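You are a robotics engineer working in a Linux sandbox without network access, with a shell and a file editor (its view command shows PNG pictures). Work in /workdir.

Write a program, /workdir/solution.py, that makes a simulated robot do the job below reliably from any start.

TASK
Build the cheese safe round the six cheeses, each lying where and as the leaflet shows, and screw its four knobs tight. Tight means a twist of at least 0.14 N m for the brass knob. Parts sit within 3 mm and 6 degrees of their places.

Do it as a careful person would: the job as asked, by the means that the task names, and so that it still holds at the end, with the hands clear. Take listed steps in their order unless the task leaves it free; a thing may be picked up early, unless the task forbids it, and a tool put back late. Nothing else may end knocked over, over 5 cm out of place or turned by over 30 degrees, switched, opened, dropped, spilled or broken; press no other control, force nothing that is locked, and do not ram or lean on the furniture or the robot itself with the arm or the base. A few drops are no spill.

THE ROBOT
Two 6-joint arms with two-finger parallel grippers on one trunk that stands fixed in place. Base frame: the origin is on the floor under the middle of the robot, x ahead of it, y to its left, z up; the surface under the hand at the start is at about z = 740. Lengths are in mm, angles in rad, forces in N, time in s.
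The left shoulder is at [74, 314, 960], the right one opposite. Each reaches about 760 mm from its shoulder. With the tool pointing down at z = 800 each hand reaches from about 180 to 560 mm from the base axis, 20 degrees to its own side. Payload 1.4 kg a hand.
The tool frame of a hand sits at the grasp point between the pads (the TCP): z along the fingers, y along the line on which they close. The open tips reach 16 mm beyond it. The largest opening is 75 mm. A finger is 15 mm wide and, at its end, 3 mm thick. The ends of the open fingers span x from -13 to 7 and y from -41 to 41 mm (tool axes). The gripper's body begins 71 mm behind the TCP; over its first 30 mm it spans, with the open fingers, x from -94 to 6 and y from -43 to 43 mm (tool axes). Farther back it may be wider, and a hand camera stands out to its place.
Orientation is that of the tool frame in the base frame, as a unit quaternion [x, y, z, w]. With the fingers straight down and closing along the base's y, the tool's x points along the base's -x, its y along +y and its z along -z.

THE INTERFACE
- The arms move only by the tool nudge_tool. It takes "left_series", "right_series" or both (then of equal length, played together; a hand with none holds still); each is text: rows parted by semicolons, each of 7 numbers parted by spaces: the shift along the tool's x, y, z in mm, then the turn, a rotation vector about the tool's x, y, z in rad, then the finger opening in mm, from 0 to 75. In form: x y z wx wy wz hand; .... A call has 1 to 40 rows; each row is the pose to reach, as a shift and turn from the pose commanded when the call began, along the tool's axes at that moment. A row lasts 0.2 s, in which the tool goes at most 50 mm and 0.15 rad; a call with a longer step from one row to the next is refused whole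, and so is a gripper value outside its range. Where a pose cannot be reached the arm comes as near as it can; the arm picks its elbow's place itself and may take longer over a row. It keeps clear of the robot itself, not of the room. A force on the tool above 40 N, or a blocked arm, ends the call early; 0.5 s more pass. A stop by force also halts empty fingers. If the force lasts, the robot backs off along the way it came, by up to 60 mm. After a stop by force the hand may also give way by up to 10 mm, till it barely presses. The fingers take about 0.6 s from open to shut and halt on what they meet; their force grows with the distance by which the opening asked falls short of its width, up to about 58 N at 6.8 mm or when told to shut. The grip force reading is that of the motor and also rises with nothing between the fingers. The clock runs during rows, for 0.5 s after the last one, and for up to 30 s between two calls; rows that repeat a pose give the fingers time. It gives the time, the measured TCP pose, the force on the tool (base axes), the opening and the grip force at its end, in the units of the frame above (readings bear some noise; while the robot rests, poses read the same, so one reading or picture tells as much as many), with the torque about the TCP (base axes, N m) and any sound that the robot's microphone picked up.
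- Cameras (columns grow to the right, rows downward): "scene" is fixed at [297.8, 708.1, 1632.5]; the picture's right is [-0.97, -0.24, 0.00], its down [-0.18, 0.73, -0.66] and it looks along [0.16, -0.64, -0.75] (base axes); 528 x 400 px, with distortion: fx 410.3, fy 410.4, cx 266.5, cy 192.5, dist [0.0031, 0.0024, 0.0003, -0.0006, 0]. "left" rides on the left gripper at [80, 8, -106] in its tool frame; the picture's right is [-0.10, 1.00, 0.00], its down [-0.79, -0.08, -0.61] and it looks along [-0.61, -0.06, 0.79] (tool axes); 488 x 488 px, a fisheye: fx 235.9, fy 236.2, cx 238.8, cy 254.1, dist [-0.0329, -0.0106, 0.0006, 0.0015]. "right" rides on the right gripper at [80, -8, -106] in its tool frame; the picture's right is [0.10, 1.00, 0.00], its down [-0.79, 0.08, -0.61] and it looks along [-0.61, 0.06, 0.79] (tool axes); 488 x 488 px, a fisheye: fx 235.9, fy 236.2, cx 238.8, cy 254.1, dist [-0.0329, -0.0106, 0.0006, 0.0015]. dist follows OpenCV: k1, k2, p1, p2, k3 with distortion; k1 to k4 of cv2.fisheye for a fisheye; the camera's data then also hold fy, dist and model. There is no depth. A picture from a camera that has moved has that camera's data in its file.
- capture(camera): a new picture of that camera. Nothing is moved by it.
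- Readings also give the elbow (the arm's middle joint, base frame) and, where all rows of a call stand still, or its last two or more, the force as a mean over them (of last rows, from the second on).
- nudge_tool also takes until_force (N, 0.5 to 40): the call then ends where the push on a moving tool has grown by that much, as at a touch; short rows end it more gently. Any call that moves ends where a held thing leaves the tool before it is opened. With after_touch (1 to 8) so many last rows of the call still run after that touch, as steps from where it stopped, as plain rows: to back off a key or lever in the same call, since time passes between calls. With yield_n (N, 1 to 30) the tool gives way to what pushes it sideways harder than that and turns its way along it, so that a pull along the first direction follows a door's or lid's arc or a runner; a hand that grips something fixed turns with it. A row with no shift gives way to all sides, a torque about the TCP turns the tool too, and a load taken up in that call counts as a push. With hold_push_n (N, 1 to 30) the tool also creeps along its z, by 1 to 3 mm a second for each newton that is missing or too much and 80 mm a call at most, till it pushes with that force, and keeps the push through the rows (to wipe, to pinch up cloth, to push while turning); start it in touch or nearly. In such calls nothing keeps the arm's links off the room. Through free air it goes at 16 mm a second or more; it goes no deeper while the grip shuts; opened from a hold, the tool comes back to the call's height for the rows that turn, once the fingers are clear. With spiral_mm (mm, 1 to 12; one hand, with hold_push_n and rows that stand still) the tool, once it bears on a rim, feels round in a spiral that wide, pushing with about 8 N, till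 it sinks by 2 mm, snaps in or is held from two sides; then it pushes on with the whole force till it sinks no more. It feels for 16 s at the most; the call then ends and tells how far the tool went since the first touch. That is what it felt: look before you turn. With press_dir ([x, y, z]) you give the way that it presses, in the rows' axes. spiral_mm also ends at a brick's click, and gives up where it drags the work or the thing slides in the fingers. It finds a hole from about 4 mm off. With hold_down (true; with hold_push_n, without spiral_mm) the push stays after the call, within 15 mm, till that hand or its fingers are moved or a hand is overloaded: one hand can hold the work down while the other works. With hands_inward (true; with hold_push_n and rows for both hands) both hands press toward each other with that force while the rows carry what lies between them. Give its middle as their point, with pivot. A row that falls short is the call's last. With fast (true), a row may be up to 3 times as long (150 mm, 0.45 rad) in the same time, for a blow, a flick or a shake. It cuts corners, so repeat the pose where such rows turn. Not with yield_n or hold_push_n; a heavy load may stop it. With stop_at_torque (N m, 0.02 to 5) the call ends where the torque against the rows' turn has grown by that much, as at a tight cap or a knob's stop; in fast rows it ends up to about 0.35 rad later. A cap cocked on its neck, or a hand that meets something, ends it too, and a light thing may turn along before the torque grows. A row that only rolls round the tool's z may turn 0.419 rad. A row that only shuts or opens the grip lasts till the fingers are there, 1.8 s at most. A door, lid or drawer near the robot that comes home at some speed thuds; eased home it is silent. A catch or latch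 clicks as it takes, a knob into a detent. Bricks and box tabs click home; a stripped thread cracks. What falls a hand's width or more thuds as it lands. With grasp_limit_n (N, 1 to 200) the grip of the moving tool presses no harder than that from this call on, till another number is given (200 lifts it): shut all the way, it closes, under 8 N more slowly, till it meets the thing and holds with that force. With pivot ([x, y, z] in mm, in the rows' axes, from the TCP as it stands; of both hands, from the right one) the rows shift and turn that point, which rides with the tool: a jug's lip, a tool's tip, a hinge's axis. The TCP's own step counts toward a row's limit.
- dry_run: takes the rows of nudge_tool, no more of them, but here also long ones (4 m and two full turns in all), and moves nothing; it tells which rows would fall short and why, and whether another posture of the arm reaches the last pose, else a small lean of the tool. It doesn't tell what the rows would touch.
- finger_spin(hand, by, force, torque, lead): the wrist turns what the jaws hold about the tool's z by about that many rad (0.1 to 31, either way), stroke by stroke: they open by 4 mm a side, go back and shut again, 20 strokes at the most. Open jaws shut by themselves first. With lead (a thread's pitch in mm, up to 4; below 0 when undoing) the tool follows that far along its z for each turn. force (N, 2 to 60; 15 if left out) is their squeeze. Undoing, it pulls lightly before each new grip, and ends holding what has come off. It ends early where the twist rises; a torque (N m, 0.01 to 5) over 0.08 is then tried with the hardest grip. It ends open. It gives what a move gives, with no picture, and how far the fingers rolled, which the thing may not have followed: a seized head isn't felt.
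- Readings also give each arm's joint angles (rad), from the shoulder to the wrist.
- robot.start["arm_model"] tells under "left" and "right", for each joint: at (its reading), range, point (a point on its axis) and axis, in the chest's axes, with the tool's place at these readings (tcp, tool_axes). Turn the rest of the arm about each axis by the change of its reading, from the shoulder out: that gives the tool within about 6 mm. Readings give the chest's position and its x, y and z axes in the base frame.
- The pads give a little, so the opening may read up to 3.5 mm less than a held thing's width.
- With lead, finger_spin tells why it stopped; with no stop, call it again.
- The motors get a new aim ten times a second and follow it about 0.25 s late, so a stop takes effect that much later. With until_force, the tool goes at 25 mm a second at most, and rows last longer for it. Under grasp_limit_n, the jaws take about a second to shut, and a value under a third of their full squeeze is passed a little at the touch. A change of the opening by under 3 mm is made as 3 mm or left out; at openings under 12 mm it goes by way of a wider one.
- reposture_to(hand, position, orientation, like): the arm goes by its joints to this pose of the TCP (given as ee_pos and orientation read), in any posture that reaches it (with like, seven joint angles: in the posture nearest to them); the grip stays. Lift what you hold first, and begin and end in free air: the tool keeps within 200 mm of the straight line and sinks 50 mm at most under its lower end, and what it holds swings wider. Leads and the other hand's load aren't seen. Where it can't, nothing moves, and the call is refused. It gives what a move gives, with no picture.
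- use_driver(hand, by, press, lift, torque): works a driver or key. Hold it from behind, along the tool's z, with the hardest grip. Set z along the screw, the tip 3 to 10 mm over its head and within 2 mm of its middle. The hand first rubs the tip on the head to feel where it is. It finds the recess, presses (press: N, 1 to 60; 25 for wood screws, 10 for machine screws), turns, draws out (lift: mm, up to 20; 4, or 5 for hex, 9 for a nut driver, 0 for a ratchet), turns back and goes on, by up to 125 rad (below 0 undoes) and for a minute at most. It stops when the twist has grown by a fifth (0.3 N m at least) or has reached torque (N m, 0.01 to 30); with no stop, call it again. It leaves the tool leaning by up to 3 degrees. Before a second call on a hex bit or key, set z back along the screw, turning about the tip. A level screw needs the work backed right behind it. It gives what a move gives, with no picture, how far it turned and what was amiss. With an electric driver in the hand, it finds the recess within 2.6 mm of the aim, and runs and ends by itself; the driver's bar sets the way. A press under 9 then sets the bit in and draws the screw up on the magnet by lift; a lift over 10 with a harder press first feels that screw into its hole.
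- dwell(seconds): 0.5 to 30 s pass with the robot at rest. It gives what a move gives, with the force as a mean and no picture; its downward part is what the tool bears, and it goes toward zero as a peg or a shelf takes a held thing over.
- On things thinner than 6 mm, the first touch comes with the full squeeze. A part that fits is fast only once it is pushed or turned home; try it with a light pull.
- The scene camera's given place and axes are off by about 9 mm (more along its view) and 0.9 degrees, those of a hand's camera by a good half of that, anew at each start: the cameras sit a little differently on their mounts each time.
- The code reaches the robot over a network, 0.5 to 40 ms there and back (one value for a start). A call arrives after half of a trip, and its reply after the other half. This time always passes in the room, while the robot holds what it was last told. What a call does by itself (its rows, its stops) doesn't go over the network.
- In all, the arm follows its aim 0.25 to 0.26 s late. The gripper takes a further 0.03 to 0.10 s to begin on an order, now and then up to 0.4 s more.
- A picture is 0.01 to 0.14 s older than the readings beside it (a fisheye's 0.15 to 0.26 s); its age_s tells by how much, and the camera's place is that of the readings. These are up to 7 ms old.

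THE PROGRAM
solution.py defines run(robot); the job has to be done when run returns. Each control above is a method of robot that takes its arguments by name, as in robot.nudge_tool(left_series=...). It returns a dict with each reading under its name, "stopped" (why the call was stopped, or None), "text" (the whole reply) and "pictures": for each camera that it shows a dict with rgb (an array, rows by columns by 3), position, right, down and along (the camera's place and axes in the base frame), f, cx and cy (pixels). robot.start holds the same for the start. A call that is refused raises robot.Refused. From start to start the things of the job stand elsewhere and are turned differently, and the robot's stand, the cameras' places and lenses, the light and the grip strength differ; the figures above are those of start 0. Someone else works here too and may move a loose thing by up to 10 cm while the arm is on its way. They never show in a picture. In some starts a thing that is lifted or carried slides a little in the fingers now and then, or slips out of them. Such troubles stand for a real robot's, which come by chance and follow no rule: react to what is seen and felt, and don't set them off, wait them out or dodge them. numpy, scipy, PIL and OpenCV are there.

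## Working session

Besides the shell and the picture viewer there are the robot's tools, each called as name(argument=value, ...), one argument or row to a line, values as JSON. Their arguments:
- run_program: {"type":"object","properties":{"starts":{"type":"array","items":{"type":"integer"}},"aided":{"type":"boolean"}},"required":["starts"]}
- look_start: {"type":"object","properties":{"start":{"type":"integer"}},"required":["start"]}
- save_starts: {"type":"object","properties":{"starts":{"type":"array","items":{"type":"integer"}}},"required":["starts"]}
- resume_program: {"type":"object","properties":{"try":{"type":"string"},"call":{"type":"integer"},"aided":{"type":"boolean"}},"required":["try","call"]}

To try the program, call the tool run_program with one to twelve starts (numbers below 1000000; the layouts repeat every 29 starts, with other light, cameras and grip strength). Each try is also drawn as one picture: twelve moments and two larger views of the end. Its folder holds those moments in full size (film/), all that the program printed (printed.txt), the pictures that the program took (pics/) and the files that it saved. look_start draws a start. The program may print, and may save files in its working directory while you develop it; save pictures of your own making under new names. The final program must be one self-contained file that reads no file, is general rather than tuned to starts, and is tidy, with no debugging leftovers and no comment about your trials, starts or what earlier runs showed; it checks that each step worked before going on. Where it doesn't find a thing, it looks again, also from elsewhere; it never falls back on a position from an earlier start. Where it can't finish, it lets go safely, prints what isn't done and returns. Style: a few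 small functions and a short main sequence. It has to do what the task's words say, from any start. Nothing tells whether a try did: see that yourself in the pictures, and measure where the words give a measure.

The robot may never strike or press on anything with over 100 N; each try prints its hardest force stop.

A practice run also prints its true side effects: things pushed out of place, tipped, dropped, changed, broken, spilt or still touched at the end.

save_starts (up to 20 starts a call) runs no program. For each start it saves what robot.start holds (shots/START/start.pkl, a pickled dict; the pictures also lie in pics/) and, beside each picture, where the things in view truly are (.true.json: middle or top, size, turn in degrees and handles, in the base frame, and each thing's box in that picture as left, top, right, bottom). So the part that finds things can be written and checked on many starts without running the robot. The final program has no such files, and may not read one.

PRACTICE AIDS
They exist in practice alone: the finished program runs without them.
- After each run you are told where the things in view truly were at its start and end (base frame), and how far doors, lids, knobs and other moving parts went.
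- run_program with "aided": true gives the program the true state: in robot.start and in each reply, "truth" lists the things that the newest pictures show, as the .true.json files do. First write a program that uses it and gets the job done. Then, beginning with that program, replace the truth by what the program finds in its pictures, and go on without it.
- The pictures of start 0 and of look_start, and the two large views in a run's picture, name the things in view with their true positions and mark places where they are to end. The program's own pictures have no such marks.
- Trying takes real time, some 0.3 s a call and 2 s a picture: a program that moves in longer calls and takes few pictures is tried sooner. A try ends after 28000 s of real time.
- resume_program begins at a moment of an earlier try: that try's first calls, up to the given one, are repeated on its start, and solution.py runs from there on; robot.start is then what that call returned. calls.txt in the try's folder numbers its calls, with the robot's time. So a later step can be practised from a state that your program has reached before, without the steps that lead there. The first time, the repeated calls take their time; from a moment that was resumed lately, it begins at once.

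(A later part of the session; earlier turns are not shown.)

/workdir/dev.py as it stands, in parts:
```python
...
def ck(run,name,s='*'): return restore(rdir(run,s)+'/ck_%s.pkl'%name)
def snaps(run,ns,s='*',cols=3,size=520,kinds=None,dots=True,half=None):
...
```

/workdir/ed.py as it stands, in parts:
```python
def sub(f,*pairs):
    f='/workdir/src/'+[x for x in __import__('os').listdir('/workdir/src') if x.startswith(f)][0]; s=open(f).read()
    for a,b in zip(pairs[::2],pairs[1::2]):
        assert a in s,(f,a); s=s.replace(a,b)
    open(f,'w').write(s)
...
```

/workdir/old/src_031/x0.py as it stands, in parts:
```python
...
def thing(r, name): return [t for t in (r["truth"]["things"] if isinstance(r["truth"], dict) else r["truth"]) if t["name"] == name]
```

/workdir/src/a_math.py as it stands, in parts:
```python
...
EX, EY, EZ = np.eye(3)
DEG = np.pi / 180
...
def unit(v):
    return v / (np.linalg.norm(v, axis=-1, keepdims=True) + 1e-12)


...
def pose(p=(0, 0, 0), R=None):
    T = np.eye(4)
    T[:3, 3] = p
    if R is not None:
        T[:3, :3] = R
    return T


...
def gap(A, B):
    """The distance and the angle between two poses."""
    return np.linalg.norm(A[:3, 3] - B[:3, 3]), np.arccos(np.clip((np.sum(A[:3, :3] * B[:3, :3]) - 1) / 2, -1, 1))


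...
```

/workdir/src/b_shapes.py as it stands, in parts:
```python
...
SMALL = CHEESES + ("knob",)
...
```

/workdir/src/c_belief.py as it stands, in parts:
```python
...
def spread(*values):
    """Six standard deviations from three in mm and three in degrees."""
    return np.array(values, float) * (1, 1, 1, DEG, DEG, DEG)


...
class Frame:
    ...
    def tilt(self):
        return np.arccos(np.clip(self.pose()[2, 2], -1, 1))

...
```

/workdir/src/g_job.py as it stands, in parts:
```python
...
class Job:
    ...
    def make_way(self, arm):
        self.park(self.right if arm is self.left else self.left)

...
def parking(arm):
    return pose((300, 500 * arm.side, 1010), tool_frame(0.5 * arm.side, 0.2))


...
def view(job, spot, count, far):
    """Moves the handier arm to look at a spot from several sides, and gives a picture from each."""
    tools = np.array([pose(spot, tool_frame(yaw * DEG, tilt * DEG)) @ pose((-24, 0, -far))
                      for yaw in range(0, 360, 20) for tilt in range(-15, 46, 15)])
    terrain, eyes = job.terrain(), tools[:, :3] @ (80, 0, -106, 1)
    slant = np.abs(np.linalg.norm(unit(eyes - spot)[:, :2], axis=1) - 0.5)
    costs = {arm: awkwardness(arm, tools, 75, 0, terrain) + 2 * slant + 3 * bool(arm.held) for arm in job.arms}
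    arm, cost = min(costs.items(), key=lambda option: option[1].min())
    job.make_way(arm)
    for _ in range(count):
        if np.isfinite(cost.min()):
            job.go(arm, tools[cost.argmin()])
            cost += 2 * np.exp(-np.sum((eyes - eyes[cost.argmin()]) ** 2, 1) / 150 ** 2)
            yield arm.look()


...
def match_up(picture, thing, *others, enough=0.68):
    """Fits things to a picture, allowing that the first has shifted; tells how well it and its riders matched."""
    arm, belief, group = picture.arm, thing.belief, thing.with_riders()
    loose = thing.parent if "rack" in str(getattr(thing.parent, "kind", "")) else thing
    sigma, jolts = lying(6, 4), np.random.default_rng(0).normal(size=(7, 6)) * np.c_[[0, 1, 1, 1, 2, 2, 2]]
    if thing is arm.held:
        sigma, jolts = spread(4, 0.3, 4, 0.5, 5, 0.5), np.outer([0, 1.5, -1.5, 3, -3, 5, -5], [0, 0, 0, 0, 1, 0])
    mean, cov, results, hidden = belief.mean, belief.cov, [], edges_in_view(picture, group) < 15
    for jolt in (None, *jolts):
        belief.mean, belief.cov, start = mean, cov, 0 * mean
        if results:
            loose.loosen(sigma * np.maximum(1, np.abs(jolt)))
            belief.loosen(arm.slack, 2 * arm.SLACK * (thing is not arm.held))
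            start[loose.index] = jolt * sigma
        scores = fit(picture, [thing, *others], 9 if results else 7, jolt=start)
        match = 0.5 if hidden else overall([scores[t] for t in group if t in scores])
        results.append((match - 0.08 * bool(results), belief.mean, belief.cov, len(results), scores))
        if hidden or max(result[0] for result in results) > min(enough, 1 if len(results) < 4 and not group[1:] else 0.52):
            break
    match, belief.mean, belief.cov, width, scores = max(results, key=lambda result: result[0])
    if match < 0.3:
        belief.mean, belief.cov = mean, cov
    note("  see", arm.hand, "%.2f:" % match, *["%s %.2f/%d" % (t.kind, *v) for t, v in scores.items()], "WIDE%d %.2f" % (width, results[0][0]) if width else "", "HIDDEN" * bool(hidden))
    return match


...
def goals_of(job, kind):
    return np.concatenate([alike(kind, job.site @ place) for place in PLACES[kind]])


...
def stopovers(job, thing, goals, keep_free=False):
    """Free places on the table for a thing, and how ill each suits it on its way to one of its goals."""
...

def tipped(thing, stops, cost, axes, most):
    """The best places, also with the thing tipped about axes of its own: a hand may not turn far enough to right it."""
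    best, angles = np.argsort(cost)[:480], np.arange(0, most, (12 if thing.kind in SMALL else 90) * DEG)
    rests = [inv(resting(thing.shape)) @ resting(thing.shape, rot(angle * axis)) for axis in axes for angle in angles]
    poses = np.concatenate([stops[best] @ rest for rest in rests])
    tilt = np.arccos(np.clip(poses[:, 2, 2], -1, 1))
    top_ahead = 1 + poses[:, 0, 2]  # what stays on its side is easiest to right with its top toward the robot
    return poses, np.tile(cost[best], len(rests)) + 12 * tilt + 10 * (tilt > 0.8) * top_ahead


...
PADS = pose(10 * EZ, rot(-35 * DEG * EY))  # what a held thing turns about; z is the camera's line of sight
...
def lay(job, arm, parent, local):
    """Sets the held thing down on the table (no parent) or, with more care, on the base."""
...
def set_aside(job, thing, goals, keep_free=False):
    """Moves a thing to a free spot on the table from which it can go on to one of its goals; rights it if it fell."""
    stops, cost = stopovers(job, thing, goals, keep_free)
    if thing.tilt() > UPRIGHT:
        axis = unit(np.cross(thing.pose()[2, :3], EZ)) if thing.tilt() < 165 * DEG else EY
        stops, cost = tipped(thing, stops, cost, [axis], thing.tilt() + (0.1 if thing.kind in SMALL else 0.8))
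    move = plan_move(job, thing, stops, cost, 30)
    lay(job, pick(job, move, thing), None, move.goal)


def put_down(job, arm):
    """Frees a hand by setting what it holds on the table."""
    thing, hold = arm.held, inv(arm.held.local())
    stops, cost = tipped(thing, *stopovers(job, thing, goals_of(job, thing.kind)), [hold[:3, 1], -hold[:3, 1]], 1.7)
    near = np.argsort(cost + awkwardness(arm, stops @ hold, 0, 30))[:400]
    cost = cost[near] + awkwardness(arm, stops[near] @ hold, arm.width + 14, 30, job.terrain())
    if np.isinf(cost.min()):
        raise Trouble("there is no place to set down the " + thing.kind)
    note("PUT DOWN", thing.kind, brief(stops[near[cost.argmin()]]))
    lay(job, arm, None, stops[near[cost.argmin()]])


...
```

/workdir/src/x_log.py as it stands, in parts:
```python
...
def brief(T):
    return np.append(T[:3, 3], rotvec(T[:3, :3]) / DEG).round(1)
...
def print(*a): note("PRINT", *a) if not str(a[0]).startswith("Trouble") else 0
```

```bash
cd /workdir && cat src/x2.py src/x3.py src/x_log.py go.sh build.sh rep.sh show.sh insp.py
```

```text
def experiment(robot, job):
    stage = json.load(open("/workdir/tmp/conf.json")).get("load", "ck_none.pkl").split("ck_")[-1][:-4]
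    if job is None:
        job = Job(robot); survey(job); checkpoint(job, "survey")
    for arm in job.arms:
        arm.robot = robot; arm.reply = robot.start if stage != "none" else arm.reply
    try:
        if stage in ("none", "survey", "cleared"):
            bring_base(job); checkpoint(job, "based")
        build(job)
        finish(job)
        note("ALL DONE")
    except Hopeless as trouble:
        note("NOT DONE", trouble); checkpoint(job, "failed")
    stand_clear(job)
    for t in job.things:
        if t.parent is job.base: note("final", t.kind, brief(t.local()))
def experiment(robot, job):
    job = Job(robot); survey(job); checkpoint(job, "survey")
    job.site = flat(430, -50, TABLE, yaw_of(job.base.pose())); job.rack_home = job.rack.pose()
    rng = np.random.default_rng(int(abs(job.base.pose()[1, 3]) * 100))
    def drop(job, kind):
        things = [t for t in job.all(kind) if can_take(job, t)]
        if not things and kind in PANELS:
            turn_rack(job, job.all(kind)[0]); recover(job); things = [t for t in job.all(kind) if can_take(job, t)]
        if not things: return note("EXP skip", kind)
        thing = things[0]; T = thing.pose()
        high = {"post": (20, 70), "short": (30, 140), "long": (30, 140), "knob": (30, 170), "roof": (40, 170), "shelf": (30, 80)}.get(kind, (30, 100))
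        goals = []
        for n in range(200):
            G = shifted(T, (job.site - T)[:3, 3] * (1, 1, 0) * rng.uniform(0, 1) + rng.uniform(*high) * EZ) @ flat(0, 0, 0, rng.normal(0, 0.3 + n / 100))
            if kind in SMALL: G = shifted(G @ flat(0, 0, 0, rng.integers(4) * np.pi / 2) @ pose(R=rot((EY if rng.random() < .5 else EX) * (60 - n / 8) * DEG)), 20 * EZ)
            goals.append(G)
        goals = np.array(goals); ok = job.terrain(thing).clearance(placed(thing.shape.cloud, goals), 10) > 4
        move = plan_move(job, thing, goals[ok], 2.0 * np.arange(ok.sum()), 10)
        if move.arm is None: return note("EXP skip", kind)
        arm = pick(job, move, thing); job.go(arm, holding(arm, move.goal))
        arm.open(arm.width + 12); arm.grip(20); note("EXP DROP", kind, brief(move.goal)); draw_back(job, arm)
    for kind in ["post", rng.choice(PANELS), rng.choice(CHEESES), "knob", rng.choice(["shelf", "roof", *CHEESES[:4]])]:
        try:
            persist(job, drop, str(kind)); persist(job, lambda job: 0); note("EXP OK", kind)
        except Hopeless as trouble:
            note("EXP NOT DONE", kind, trouble); checkpoint(job, "failed#")
            for arm in job.arms:
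                if arm.held: return
                draw_back(job, arm)
            for t in job.missing() + job.fallen(): job.things.remove(t)
    stand_clear(job)
SPOTS = SPOTS[4:6]


import pickle, time, os, io, json
class Spy:
    def __init__(s, robot, n=0): s.r, s.start, s.Refused, s.log, s.n = robot, robot.start, robot.Refused, [robot.start], n
    def __getattr__(s, name):
        def call(**kw):
            s.n += 1
            r = getattr(s.r, name)(**kw); k = dict(r, call=name, args=kw, n=s.n)
            k.pop("pictures", None)
            if "t" in r: Spy.t = r["t"]
            if r.get("stopped") or "out of reach" in r.get("text", ""): note("!!", r.get("stopped"), [l for l in r["text"].split("\n") if "reach" in l])
            s.log.append(k); s.last = r; return r
        return call
Spy.t, Spy.robot = 0, None
T0 = time.time()
np.set_printoptions(precision=2, suppress=True, linewidth=200)
def note(*a):
    with open("notes.txt", "a") as f:
        f.write("[%4d %5.0f] " % (Spy.robot.n, Spy.t) + " ".join(str(round(float(x), 2) if isinstance(x, (float, np.floating)) else x) for x in a) + "\n")
Picture.__getstate__ = lambda s: {k: v for k, v in s.__dict__.items() if k != "rgb"}
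Picture.__setstate__ = lambda s, d: s.__dict__.update(d, rgb=cv2.GaussianBlur(d["raw"].astype(np.float32), (0, 0), 0.6))
class Dump(pickle.Pickler):
    def persistent_id(s, o):
        if isinstance(o, Spy): return "robot"
        if isinstance(o, dict) and "left_ee_pos" in o and "pictures" in o: return "start"
        if isinstance(o, Shape): return "shape:" + next(k for k, v in SHAPES.items() if v is o)
        if isinstance(o, type) and globals().get(o.__name__) is o and o.__module__ == Spy.__module__: return "class:" + o.__name__
class Load(pickle.Unpickler):
    def persistent_load(s, k):
        return Spy.robot if k == "robot" else getattr(Spy.robot, "start", None) if k == "start" else SHAPES[k[6:]] if k.startswith("shape:") else globals()[k[6:]]
def checkpoint(job, name):
    import gzip; name = name.replace("#", str(Spy.robot.n))
    with gzip.open("ck_%s.pkl" % name, "wb", 1) as f: Dump(f).dump((Spy.robot.n, job))
    note("CHECKPOINT", name)
def restore(path):
    import gzip
    n, job = Load(gzip.open(path, "rb")).load()
    if Spy.robot: Spy.robot.n = n
    job.map_room(job.table)
    for arm in job.arms:
        arm.__dict__.setdefault("blocked", []); arm.__dict__.setdefault("held_width", arm.width)
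        if not hasattr(arm, "trim"):
            b = job.belief; arm.trim = b.add((1.5, 1.5, 1.5)); i = np.arange(len(b.mean)); f = arm.foot.index.start
            i[f:f + 3], i[arm.trim] = i[arm.trim].copy(), i[f:f + 3].copy(); b.mean, b.cov = b.mean[i], b.cov[np.ix_(i, i)]
    for t in job.things: t.__dict__.setdefault("trail", []); t.__dict__.setdefault("losses", 0)
    if not hasattr(job, "slots"):
        job.rack = job.things[4]; job.site = job.base.pose(); job.rack_home = job.rack.pose()
        job.slots = {t: [(t.parent, t.local())] for t in job.things if t.parent in job.things[3:5]}
        job.unchecked, job.checks, job.askew, job.tight = set(), Counter(), set(), set()
    return job
def snap(picture, bodies):
    os.makedirs("snaps", exist_ok=True)
    rows = []
    for b, (i, s) in visible_edges(picture, bodies, True).items():
        uv, nrm, J = edge_geometry(picture, b, i); o, w = search_edges(picture, uv, nrm, s, np.full(len(i), .7))
        rows.append((b.kind, uv.astype(np.float32), w.astype(np.float16)))
    pickle.dump((cv2.imencode(".jpg", picture.raw[..., ::-1], [1, 95])[1], rows), open("snaps/%04d.pkl" % Spy.robot.n, "wb"))
def brief(T):
    return np.append(T[:3, 3], rotvec(T[:3, :3]) / DEG).round(1)
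def run(robot):
    conf = json.load(open("/workdir/tmp/conf.json"))
    Spy.robot = robot = Spy(robot)
    try:
        job = restore(conf["load"]) if conf.get("load") else None
        experiment(robot, job)
    except Exception:
        import traceback; note(traceback.format_exc())
    finally:
        pickle.dump(robot.log[1:], open("log.pkl", "wb")); note("real time", time.time() - T0, "cpu", time.process_time(), "MB", __import__("resource").getrusage(0).ru_maxrss // 1024)
def print(*a): note("PRINT", *a) if not str(a[0]).startswith("Trouble") else 0
#!/bin/bash
# usage: go.sh experiment [run checkpoint [start]]
cd /workdir; ./build.sh $1 >/dev/null
if [ -n "$2" ]; then d=$(ls -d runs/$(printf %03d $2)_start${4:-*}); echo "{\"load\": \"/workdir/$d/ck_$3.pkl\"}" > tmp/conf.json; echo $d $(grep "CHECKPOINT $3\$" $d/notes.txt); else echo '{}' > tmp/conf.json; fi
#!/bin/bash
# usage: build.sh [experiment file]
cd /workdir
if [ -n "$1" ]; then cat src/[a-h]_*.py src/x_log.py src/$1.py > solution.py; else cat src/[a-h]_*.py > solution.py; fi
python -c "import ast;ast.parse(open('solution.py').read())"; wc -l solution.py
#!/bin/bash
# usage: rep.sh run  -> short report of each start
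for d in /workdir/runs/$(printf %03d $1)_start${2:-*}; do echo "== $(basename $d): picks $(grep -c PICK $d/notes.txt) pecks $(grep -c '  try' $d/notes.txt) $(grep 'real time' $d/notes.txt | cut -c1-60)"; grep -E "TROUBLE|trouble|!!|DONE|MISSING \[.+\]|Traceback|Error|SEARCH|PRINT" $d/notes.txt | cut -c1-${W:-150} | head -${N:-14}; done
#!/bin/bash
# show.sh run start from to
awk -v a=$3 -v b=$4 '{n=substr($0,2,4)+0} n>=a && n<=b' /workdir/runs/$(printf %03d $1)_start$2/notes.txt | grep -vE "offers|aim anew|hauled" | sed 's/finger. [0-9./]* //g' | cut -c1-${W:-150}
exec(open('/workdir/dev.py').read())
import re
run=int(sys.argv[1])
for d in sorted(glob.glob('/workdir/runs/%03d_start*'%run)):
    s=int(d.split('start')[-1]); L={r['n']:r for r in log(run,s)}
    for line in open(d+'/notes.txt'):
        if 'inspected' in line:
            n=int(line[1:5]); T={}
            for m in range(n-60,n+1):
                for t in L.get(m,{}).get('truth',[]): T[t['name']]=t
            B=T['marble base']; out=[]
            for k,v in re.findall(r"\('(\w+)', array\(\[(.*?)\]",line):
                v=np.array(eval('['+v+']')); t=([t for nm,t in T.items() if KIND.get(nm)==k]+[B])[0]
                p=rot(-B['yaw']*DEG*EZ)@(np.array(t['centre'])-B['centre']); out.append((k,v,p[:2],t['yaw']-B['yaw']))
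            sg=np.sign(out[2][2][0]-out[0][2][0]-out[1][2][0])
            print(s,n,' | '.join('%s bel %4.1f %4.1f %5.1f true %4.1f %4.1f %3d'%(k,*(v[:2]-PLACES[k][0][:2,3]),(v[2]+45)%90-45,*(sg*p-PLACES[k][0][:2,3]),(a+45)%90-45) for k,v,p,a in out))
```

```bash
cd /workdir && cat dev.py | head -80; cat rp.py; cat ed.py
```

```text
import glob, pickle, json, os, sys, time
from tools import montage
for f in sorted(glob.glob('/workdir/src/[a-h]_*.py')): exec(compile(open(f).read(),f,'exec'))
np.set_printoptions(precision=2,suppress=True,linewidth=170)
def start(s): return pickle.load(open('/workdir/shots/%d/start.pkl'%s,'rb'))
def log(run,s='*'): return pickle.load(open(glob.glob('/workdir/runs/%03d_start%s/log.pkl'%(run,s))[0],'rb'))
def cam_pose(p): return pose(p["position"], np.column_stack([p["right"], p["down"], p["along"]]))
def truth(s):
    T=[]
    for f in glob.glob('/workdir/shots/%d/pics/*.true.json'%(s%29)):
        for t in json.load(open(f))['things']:
            if not any(u['name']==t['name'] and np.linalg.norm(np.subtract(u['centre'],t['centre']))<3 for u in T): T.append(t)
    return T
def reading(r,h):
    T=fk(SIDE[h],np.delete(r[h+'_joint angles'],2)); T[:3,3]=r[h+'_ee_pos']; return T
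def world(r):
    b=Belief(); arms={}
    for h in SIDE:
        T=reading(r,h); arms[h]=Linkage(b,SIDE[h],ik(SIDE[h],T),inv(T)@cam_pose(r['pictures'][h]))
    return b,arms
def take(arm,p,w=75.0):
    arm.set_reading(ik(arm.side,cam_pose(p)@inv(arm.mount)),w); return Picture(p,arm)
def overlay(pic,bodies,scale=3,box=None,found=True):
    im=(255*(pic.raw[...,::-1]/255.)**.75).astype(np.uint8)
    if box is None: box=(0,0,488,488)
    x0,y0,x1,y1=box
    im=cv2.resize(im[y0:y1,x0:x1],None,fx=scale,fy=scale,interpolation=cv2.INTER_CUBIC)
    for b,(i,s) in visible_edges(pic,bodies).items():
        uv,n,J=edge_geometry(pic,b,i); o,w=search_edges(pic,uv,n,s,np.full(len(i),.7))
        for p,ww in zip(uv,w):
            cv2.circle(im,tuple((((p-(x0,y0)+.5)*scale-.5)*16).astype(int)),16 if scale<5 else 24,(0,255,0) if ww>.5 else (0,0,255),-1,cv2.LINE_AA,4)
    return im[::-1,::-1].copy()
def crop(pic,body,bodies=None,size=480):
    uv=pic.project(apply(inv(pic.arm.camera.pose())@body.pose(),body.shape.points)); c=(uv.min(0)+uv.max(0))/2; r=int(min(243,(uv.max(0)-uv.min(0)).max()/2+6))
    c=np.clip(c,r,488-r).astype(int)
    im=overlay(pic,bodies or [body],size/(2*r),(c[0]-r,c[1]-r,c[0]+r,c[1]+r)); return cv2.resize(im,(size,size))
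KIND={'short gauze panel':'short','marble base':'base','wooden roof':'roof','round white cheese':'white','log cheese':'log','slatted shelf':'shelf','heart cheese':'heart','long gauze panel':'long','grooved post':'post','pyramid cheese':'pyramid','round yellow cheese':'yellow','square cheese':'square'}
def true_pose(t):
    k=KIND[t['name']]; return flat(*t['centre'][:2],t['foot_top_z'][0]+(TENON if k=='post' else 0),t['yaw']*DEG)
def from_truth(b,T):
    for t in T:
        k=KIND[t['name']]; b.things.append(Frame(b,k).put(None,true_pose(t),lying(.6,.5) if k not in('post','short','long') else spread(.6,.6,1.5,.5,.5,.5)))
    for k,ns in (('post rack',('post',)),('panel rack',('short','long'))):
        P=[t.pose() for t in b.things if t.kind in ns]
        if len(P)==4: b.things.append(Frame(b,k).put(None,flat(*np.mean(P,0)[:2,3],TABLE,yaw_of(P[0])),lying(1,.6)))
def shots(L):
    last=L[0]
    for r in L:
        if 'left_width' in r: last=r
        for h,p in r.get('pictures',{}).items():
            if h in SIDE: yield h,p,last
def retake(arms,h,p,last):
    for o in SIDE:
        if o!=h: arms[o].set_reading(ik(SIDE[o],reading(last,o)),last[o+'_width'])
    return take(arms[h],p,last[h+'_width'])
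def pixel_rays(pic,uv):
    d=(uv-pic.centre)/pic.focal; r=np.linalg.norm(d,axis=-1)+1e-9; t=r.copy()
    for _ in range(6): t=r/np.polyval([*pic.dist[::-1],1],t*t)
    return np.concatenate([d*(np.sin(t)/r)[...,None],np.cos(t)[...,None]],-1)
def paint_samples(pic):
    uv=np.stack(np.meshgrid(np.arange(0,488,2.),np.arange(0,340,2.)),-1); C=pic.arm.camera.pose()
    R=pixel_rays(pic,uv).reshape(-1,3)@C[:3,:3].T; d,p,u=cast_rays(pic,R); X=C[:3,3]+R*d[:,None]
    code=(p*3+np.where(u>.9,0,np.where(abs(u)<.35,1,2))).reshape(uv.shape[:2]).astype(np.uint8); k=np.ones((3,3),np.uint8)
    ok=((cv2.erode(code,k)==cv2.dilate(code,k))&pic.shows(uv)).ravel()&(d<600)&((p!=0)|((X[:,0]>330)&(X[:,0]<700)&(X[:,1]>-550)&(X[:,1]<450)))
    return code.ravel()[ok],tone(pic.rgb[:340:2,::2]).reshape(-1,3)[ok]
def log(run,s='*'):
    L=pickle.load(open(glob.glob('/workdir/runs/%03d_start%s/log.pkl'%(run,s))[0],'rb'))
    for r in L:
        for p in r.get('pictures',{}).values():
            if p['rgb'].ndim<3: p['rgb']=cv2.imdecode(p['rgb'],1)
    return L
exec(compile(open('/workdir/src/x_log.py').read(),'x_log','exec'))
del print; sys.tracebacklimit=-4 if 0 else 8
def note(*a):
    if "offers" not in str(a[0]) or os.environ.get("V"): print(*[round(float(x), 2) if isinstance(x, (float, np.floating)) else x for x in a])
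def rdir(run,s='*'): return glob.glob('/workdir/runs/%03d_start%s'%(run,s))[0]
def ck(run,name,s='*'): return restore(rdir(run,s)+'/ck_%s.pkl'%name)
def snaps(run,ns,s='*',cols=3,size=520,kinds=None,dots=True,half=None):
    ims=[]
    for n in ns:
"""Replay helpers: pictures and readings of a run"""
from dev import *
import study2
class Replay:
    def __init__(s,run,start,name):
        s.job=ck(run,name,start); s.L={r['n']:r for r in log(run,start)}; s.P={r['n']:(last,f) for r,last,f in study2.pictures(run,start)}
    def at(s,n):
        while 'left_width' not in s.L[n]: n-=1
        for a in s.job.arms: a.read(s.L[n])
    def pic(s,n):
        last,f=s.P[n]; arm=s.job.left if 'left' in os.path.basename(f) else s.job.right
        s.at(n); return take(arm,study2.load(f),last[arm.hand+'_width'])
    def truth(s,n,name): return [t for t in study2.things(s.L[n]) if name in t['name']]
def sub(f,*pairs):
    f='/workdir/src/'+[x for x in __import__('os').listdir('/workdir/src') if x.startswith(f)][0]; s=open(f).read()
    for a,b in zip(pairs[::2],pairs[1::2]):
        assert a in s,(f,a); s=s.replace(a,b)
    open(f,'w').write(s)
def cut(f,a,b,new):
    f='/workdir/src/'+[x for x in __import__('os').listdir('/workdir/src') if x.startswith(f)][0]; s=open(f).read()
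    i=s.index(a); j=s.index(b,i) if b else len(s); open(f,'w').write(s[:i]+new+s[j:])
```

```bash
cd /workdir && grep -nE "TROUBLE|EXP|glance|CHECKPOINT failed" runs/043_start1/notes.txt | cut -c1-130 | head -50
```

```text
16:[  40   100] EXP DROP post [433.9  11.2 793.4   0.4  -0.1 112. ]
19:[  44   108] TROUBLE something is in the way of the left hand
22:[  48   120]   glance square 0.26 68
23:[  49   123] TROUBLE something is in the way of the left hand
26:[  53   136]   glance pyramid 0.21 33
27:[  57   142] TROUBLE something is in the way of the left hand
30:[  61   150]   glance pyramid 0.25 67
34:[  70   162] TROUBLE the post is not where it should be
49:[  91   247]   glance square 0.38 94
54:[  98   256] EXP OK post
77:[ 134   318] EXP DROP long [547.3 104.  813.3  -0.1   0.3 -66.6]
86:[ 147   370]   glance square 0.25 89
88:[ 150   375] TROUBLE something is in the way of the left hand
91:[ 153   379]   glance square 0.24 92
93:[ 156   383] TROUBLE something is in the way of the left hand
96:[ 159   388]   glance square 0.27 97
100:[ 164   395] TROUBLE the long is not where it should be
109:[ 178   445]   glance square 0.23 88
111:[ 181   449] TROUBLE something is in the way of the left hand
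115:[ 187   460] TROUBLE something is in the way of the left hand
118:[ 191   477]   glance square 0.36 86
120:[ 193   480] TROUBLE something is in the way of the right hand
123:[ 196   485]   glance square 0.36 86
127:[ 201   492] TROUBLE the long is not where it should be
136:[ 216   548]   glance square 0.25 88
140:[ 221   555] TROUBLE the long is not where it should be
141:[ 221   555] EXP NOT DONE long a step failed time and again
142:[ 221   555] CHECKPOINT failed221
145:[ 226   568]   glance pyramid 0.36 40
151:[ 234   587] EXP DROP yellow [ 353.9 -181.9  833.9   47.5  -45.4  -78.7]
158:[ 245   619] EXP OK yellow
161:[ 248   632] TROUBLE the knob is not where it should be
175:[ 271   689] EXP DROP knob [ 359.1  268.9  792.2    8.   -85.3 -147.7]
190:[ 292   748]   glance square 0.18 68
191:[ 292   748] TROUBLE the square is not where it should be
199:[ 304   787] TROUBLE no free path for the left arm
201:[ 305   798] TROUBLE no free path for the left arm
203:[ 306   805] TROUBLE no free path for the left arm
205:[ 307   812] TROUBLE no free path for the left arm
207:[ 308   821] TROUBLE no free path for the left arm
209:[ 309   829] TROUBLE no free path for the left arm
211:[ 310   837] TROUBLE no free path for the left arm
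212:[ 310   837] EXP NOT DONE knob a step failed time and again
213:[ 310   837] CHECKPOINT failed310
```

```bash
cd /workdir && W=175 ./show.sh 43 1 286 306; W=175 ./show.sh 43 1 140 164; ls runs/043_start1/*.pkl | xargs -n1 basename | tr '\n' ' '; tail -n +80 dev.py | head -40
```

```text
[ 286   738]   at grasp [-0.1 -0.2 -0.1  0.1 -0.1 -0. ] lag [-0.16  0.15 -0.63]
[ 287   740]   grip 20.9 39.8 [-0.66 -0.24 -0.71]
[ 290   742]   see left 0.54: knob 0.59/34  
[ 290   742]   in hand [-0.17 -0.18  0.09 -0.36  1.04  0.1 ] lag [-0.28 -0.2   0.  ] 20.9 39.8
[ 292   748]   see left 0.57: knob 0.62/34  
[ 292   748]   glance square 0.18 68
[ 292   748] TROUBLE the square is not where it should be
[ 298   764] CHECKPOINT look298
[ 298   764] SEARCH square [276.   9. 740.]  [269.7  19.4 740.   -0.   -0.   23.8] 0.05
[ 304   787] CHECKPOINT look304
[ 304   787] SEARCH square [270.  19. 752.] close [270.1  18.5 740.    0.1  -0.1  23.6] 0.13
[ 304   787] PUT DOWN knob [363.   38.  740.1   0.    0.  -30. ]
[ 304   787] TROUBLE no free path for the left arm
[ 305   798] PUT DOWN knob [363.   38.  740.1   0.    0.  -30. ]
[ 305   798] TROUBLE no free path for the left arm
[ 306   805] PUT DOWN knob [363.   38.  740.1   0.    0.  -30. ]
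[ 306   805] TROUBLE no free path for the left arm
[ 145   351] CHECKPOINT look145
[ 145   351] SEARCH long [503.  91. 766.] close [551.  116.6 766.   79.5 -48.8 -47.9] 89.69
[ 145   351] PICK long 20.54 left tilt -0.0 w 13 [551.  116.6] 89.69 -> [573. 416. 740.   0.   0.  60.] 0.26 -0.0
[ 147   370]   see left 0.73: long 0.75/125  
[ 147   370]   glance square 0.25 89
[ 147   370]   moved [-0.5  0.6 -0.3  0.7 -0.1 -0.2]
[ 150   375] TROUBLE something is in the way of the left hand
[ 151   376] PICK long 24.58 left tilt 0.0 w 13 [551.  117.2] 90.38 -> [573. 416. 740.   0.   0.  60.] 0.26 -0.0
[ 153   379]   see left 0.74: long 0.75/126  
[ 153   379]   glance square 0.24 92
[ 153   379]   moved [-0.1 -0.1  0.3 -0.1 -0.  -0.1]
[ 156   383] TROUBLE something is in the way of the left hand
[ 157   385] PICK long 28.61 left tilt 0.0 w 13 [550.7 117.2] 90.31 -> [573. 416. 740.   0.   0.  60.] 0.26 -0.0
[ 159   388]   see left 0.72: long 0.74/124  
[ 159   388]   glance square 0.27 97
[ 159   388]   moved [-0.9  0.5 -0.5  0.2  0.  -0. ]
[ 163   393]   at grasp [-0.9 -0.   3.6  0.3 -0.3  0. ] lag [  1.    -1.09 -13.93]
[ 164   395]   grip 0.0 3.7 [  1.3   -1.57 -13.84]
[ 164   395] TROUBLE the long is not where it should be
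ck_cleared.pkl ck_failed221.pkl ck_failed310.pkl ck_look139.pkl ck_look145.pkl ck_look170.pkl ck_look176.pkl ck_look208.pkl ck_look214.pkl ck_look239.pkl ck_look245.pkl ck_look252.pkl ck_look258.pkl ck_look276.pkl ck_look282.pkl ck_look298.pkl ck_look304.pkl ck_look75.pkl ck_look81.pkl ck_survey.pkl log.pkl     for n in ns:
        j,rows=pickle.load(open(rdir(run,s)+'/snaps/%04d.pkl'%n,'rb')); im=(255*(cv2.imdecode(j,1)/255.)**.7).astype(np.uint8)
        sel=[r[1] for r in rows if (r[0] in kinds if kinds else not r[0].startswith('finger'))] or [np.array([[0,0],[487,487.]])]
        uv=np.vstack(sel); c=(uv.min(0)+uv.max(0))/2; r=half or int(min(243,(uv.max(0)-uv.min(0)).max()/2+25)); c=np.clip(c,r,488-r).astype(int); k=size/(2*r)
        im=cv2.resize(im[c[1]-r:c[1]+r,c[0]-r:c[0]+r],(size,size),interpolation=cv2.INTER_CUBIC)
        for kind,uv,w in rows*dots:
            for p,ww in zip(uv,w): cv2.circle(im,tuple((((p-c+r+.5)*k-.5)*16).astype(int)),18,(0,255,0) if ww>.5 else (0,0,255),-1,cv2.LINE_AA,4)
        ims.append(im[::-1,::-1].copy())
    montage(ims,cols,labels=ns)
def plan_view(job,k=.6):
    im=np.where(job.table[...,None],(90,60,40),(20,20,20)).astype(np.uint8); im=cv2.resize(im,None,fx=3*k,fy=3*k,interpolation=0)
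    for t in sorted([t for t in job.things if t.known],key=lambda t:t.pose()[2,3]+t.shape.high[2]):
        P=cv2.convexHull(((apply(t.pose(),t.shape.cloud)[:,1::-1]-GRID[0,0,::-1])*k).astype(np.int32)); cv2.polylines(im,[P],True,(255,255,255),1)
    im=im[::-1,::-1].copy()
    for t in job.things:
        if t.known and t.kind in SMALL:
            p=(t.pose()[1::-1,3]-GRID[0,0,::-1])*k; cv2.putText(im,t.kind[:2],(int(im.shape[1]-p[0]-7),int(im.shape[0]-p[1]+3)),0,.35,(0,255,255),1)
    return im
```

```bash
cd /workdir && export OMP_NUM_THREADS=1 && ls runs/043_start1/snaps | tr '\n' ' ' && python -c "
from dev import *
snaps(43,[48,147,292,303],s=1,cols=2,size=560)"
```

```text
0029.pkl 0037.pkl 0043.pkl 0048.pkl 0053.pkl 0061.pkl 0070.pkl 0075.pkl 0081.pkl 0083.pkl 0088.pkl 0091.pkl 0098.pkl 0101.pkl 0103.pkl 0120.pkl 0122.pkl 0130.pkl 0131.pkl 0139.pkl 0145.pkl 0147.pkl 0153.pkl 0159.pkl 0170.pkl 0176.pkl 0178.pkl 0184.pkl 0191.pkl 0196.pkl 0208.pkl 0214.pkl 0216.pkl 0226.pkl 0231.pkl 0239.pkl 0245.pkl 0248.pkl 0252.pkl 0258.pkl 0260.pkl 0268.pkl 0276.pkl 0282.pkl 0284.pkl 0290.pkl 0298.pkl 0304.pkl Traceback (most recent call last):
  File "<string>", line 3, in <module>
    snaps(43,[48,147,292,303],s=1,cols=2,size=560)
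    ~~~~~^^^^^^^^^^^^^^^^^^^^^^^^^^^^^^^^^^^^^^^^^
  File "/workdir/dev.py", line 81, in snaps
    j,rows=pickle.load(open(rdir(run,s)+'/snaps/%04d.pkl'%n,'rb')); im=(255*(cv2.imdecode(j,1)/255.)**.7).astype(np.uint8)
                       ~~~~^^^^^^^^^^^^^^^^^^^^^^^^^^^^^^^^^^^^^^
FileNotFoundError: [Errno 2] No such file or directory: '/workdir/runs/043_start1/snaps/0292.pkl'
```

```bash
cd /workdir && export OMP_NUM_THREADS=1 && cat > tmp/t1.py <<'E'
import sys; sys.path.insert(0,'/workdir')
from dev import *
job=ck(43,'failed310',1)
for a in job.arms: print(a.hand, brief(a.pose()), a.q, a.held and a.held.kind, gap(a.pose(),parking(a)))
E
python tmp/t1.py
```

```text
left [ 300.1  501.7 1010.2  -41.8  163.4    4.2] [-0.68  0.15  1.52  1.24  1.52 -0.21] knob (np.float64(1.709332916525707), np.float64(0.003973456830518622))
right [259.5 -41.  845.4 -90.6 108.1  37.4] [ 0.72  0.05  2.52 -0.05  1.11 -0.39] None (np.float64(489.28017349546906), np.float64(1.9551527321839852))
```

```bash
cd /workdir && export OMP_NUM_THREADS=1 && cat > tmp/e1.py <<'E'
import sys; sys.path.insert(0,'/workdir')
from ed import *
sub('g_','''        sigma, jolts = spread(4, 0.3, 4, 0.5, 5, 0.5), np.outer([0, 1.5, -1.5, 3, -3, 5, -5], [0, 0, 0, 0, 1, 0])
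''','''        swing, sink = np.r_[0 * EY, EY], np.r_[-(arm.pose() @ PADS)[2, :3], 0 * EY]
        sigma = spread(4, 0.3, 4, 0.5, 5, 0.5)
        jolts = [k * swing for k in (0, 1.5, -1.5, 3, -3, 5, -5)] + [k * sink for k in (2, 4, 6)]
''',
'''def tipped(thing, stops, cost, axes, most):''','''def tipping_axis(T):
    """The axis of its own about which a thing in this pose has been tipped."""
    return unit(np.cross(T[2, :3], EZ)) if T[2, 2] > -0.96 else EY


def tipped(thing, stops, cost, axes, most):''',
'''        axis = unit(np.cross(thing.pose()[2, :3], EZ)) if thing.tilt() < 165 * DEG else EY
        stops, cost = tipped(thing, stops, cost, [axis], thing.tilt() + (0.1 if thing.kind in SMALL else 0.8))
''','''        most = thing.tilt() + (0.1 if thing.kind in SMALL else 0.8)
        stops, cost = tipped(thing, stops, cost, [tipping_axis(thing.pose())], most)
''',
'''    stops, cost = tipped(thing, *stopovers(job, thing, goals_of(job, thing.kind)), [hold[:3, 1], -hold[:3, 1]], 1.7)
''','''    axes = [hold[:3, 1], -hold[:3, 1], tipping_axis(thing.trail[-1])]
    stops, cost = tipped(thing, *stopovers(job, thing, goals_of(job, thing.kind)), axes, 3.1)
''',
'''    lay(job, arm, None, stops[near[cost.argmin()]])
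''','''    job.make_way(arm)
    lay(job, arm, None, stops[near[cost.argmin()]])
''')
E
python tmp/e1.py && timeout 500 python fake.py 42 3 2>&1 | tail -4 | cut -c1-200; ./go.sh x2; df -h /workdir | tail -1; du -sh runs; nproc; free -g | head -2
```

```text
3 ok picks 24 sim 1436 cpu 119 MB 195 ['site [ 634.5 -129.3  739.9   -0.    -0.    84.4] 331.4 -> [386. -40. 740.   0.   0.  90.] 65.2 1185', 'PULL 4 (np.int64(92), np.int64(124)) 1.5', 'site [435.7 -
/dev/vda        252G  3.5G   78G   5% /
2.0G	runs
1
               total        used        free      shared  buff/cache   available
Mem:               3           0           3           0           0           3
```

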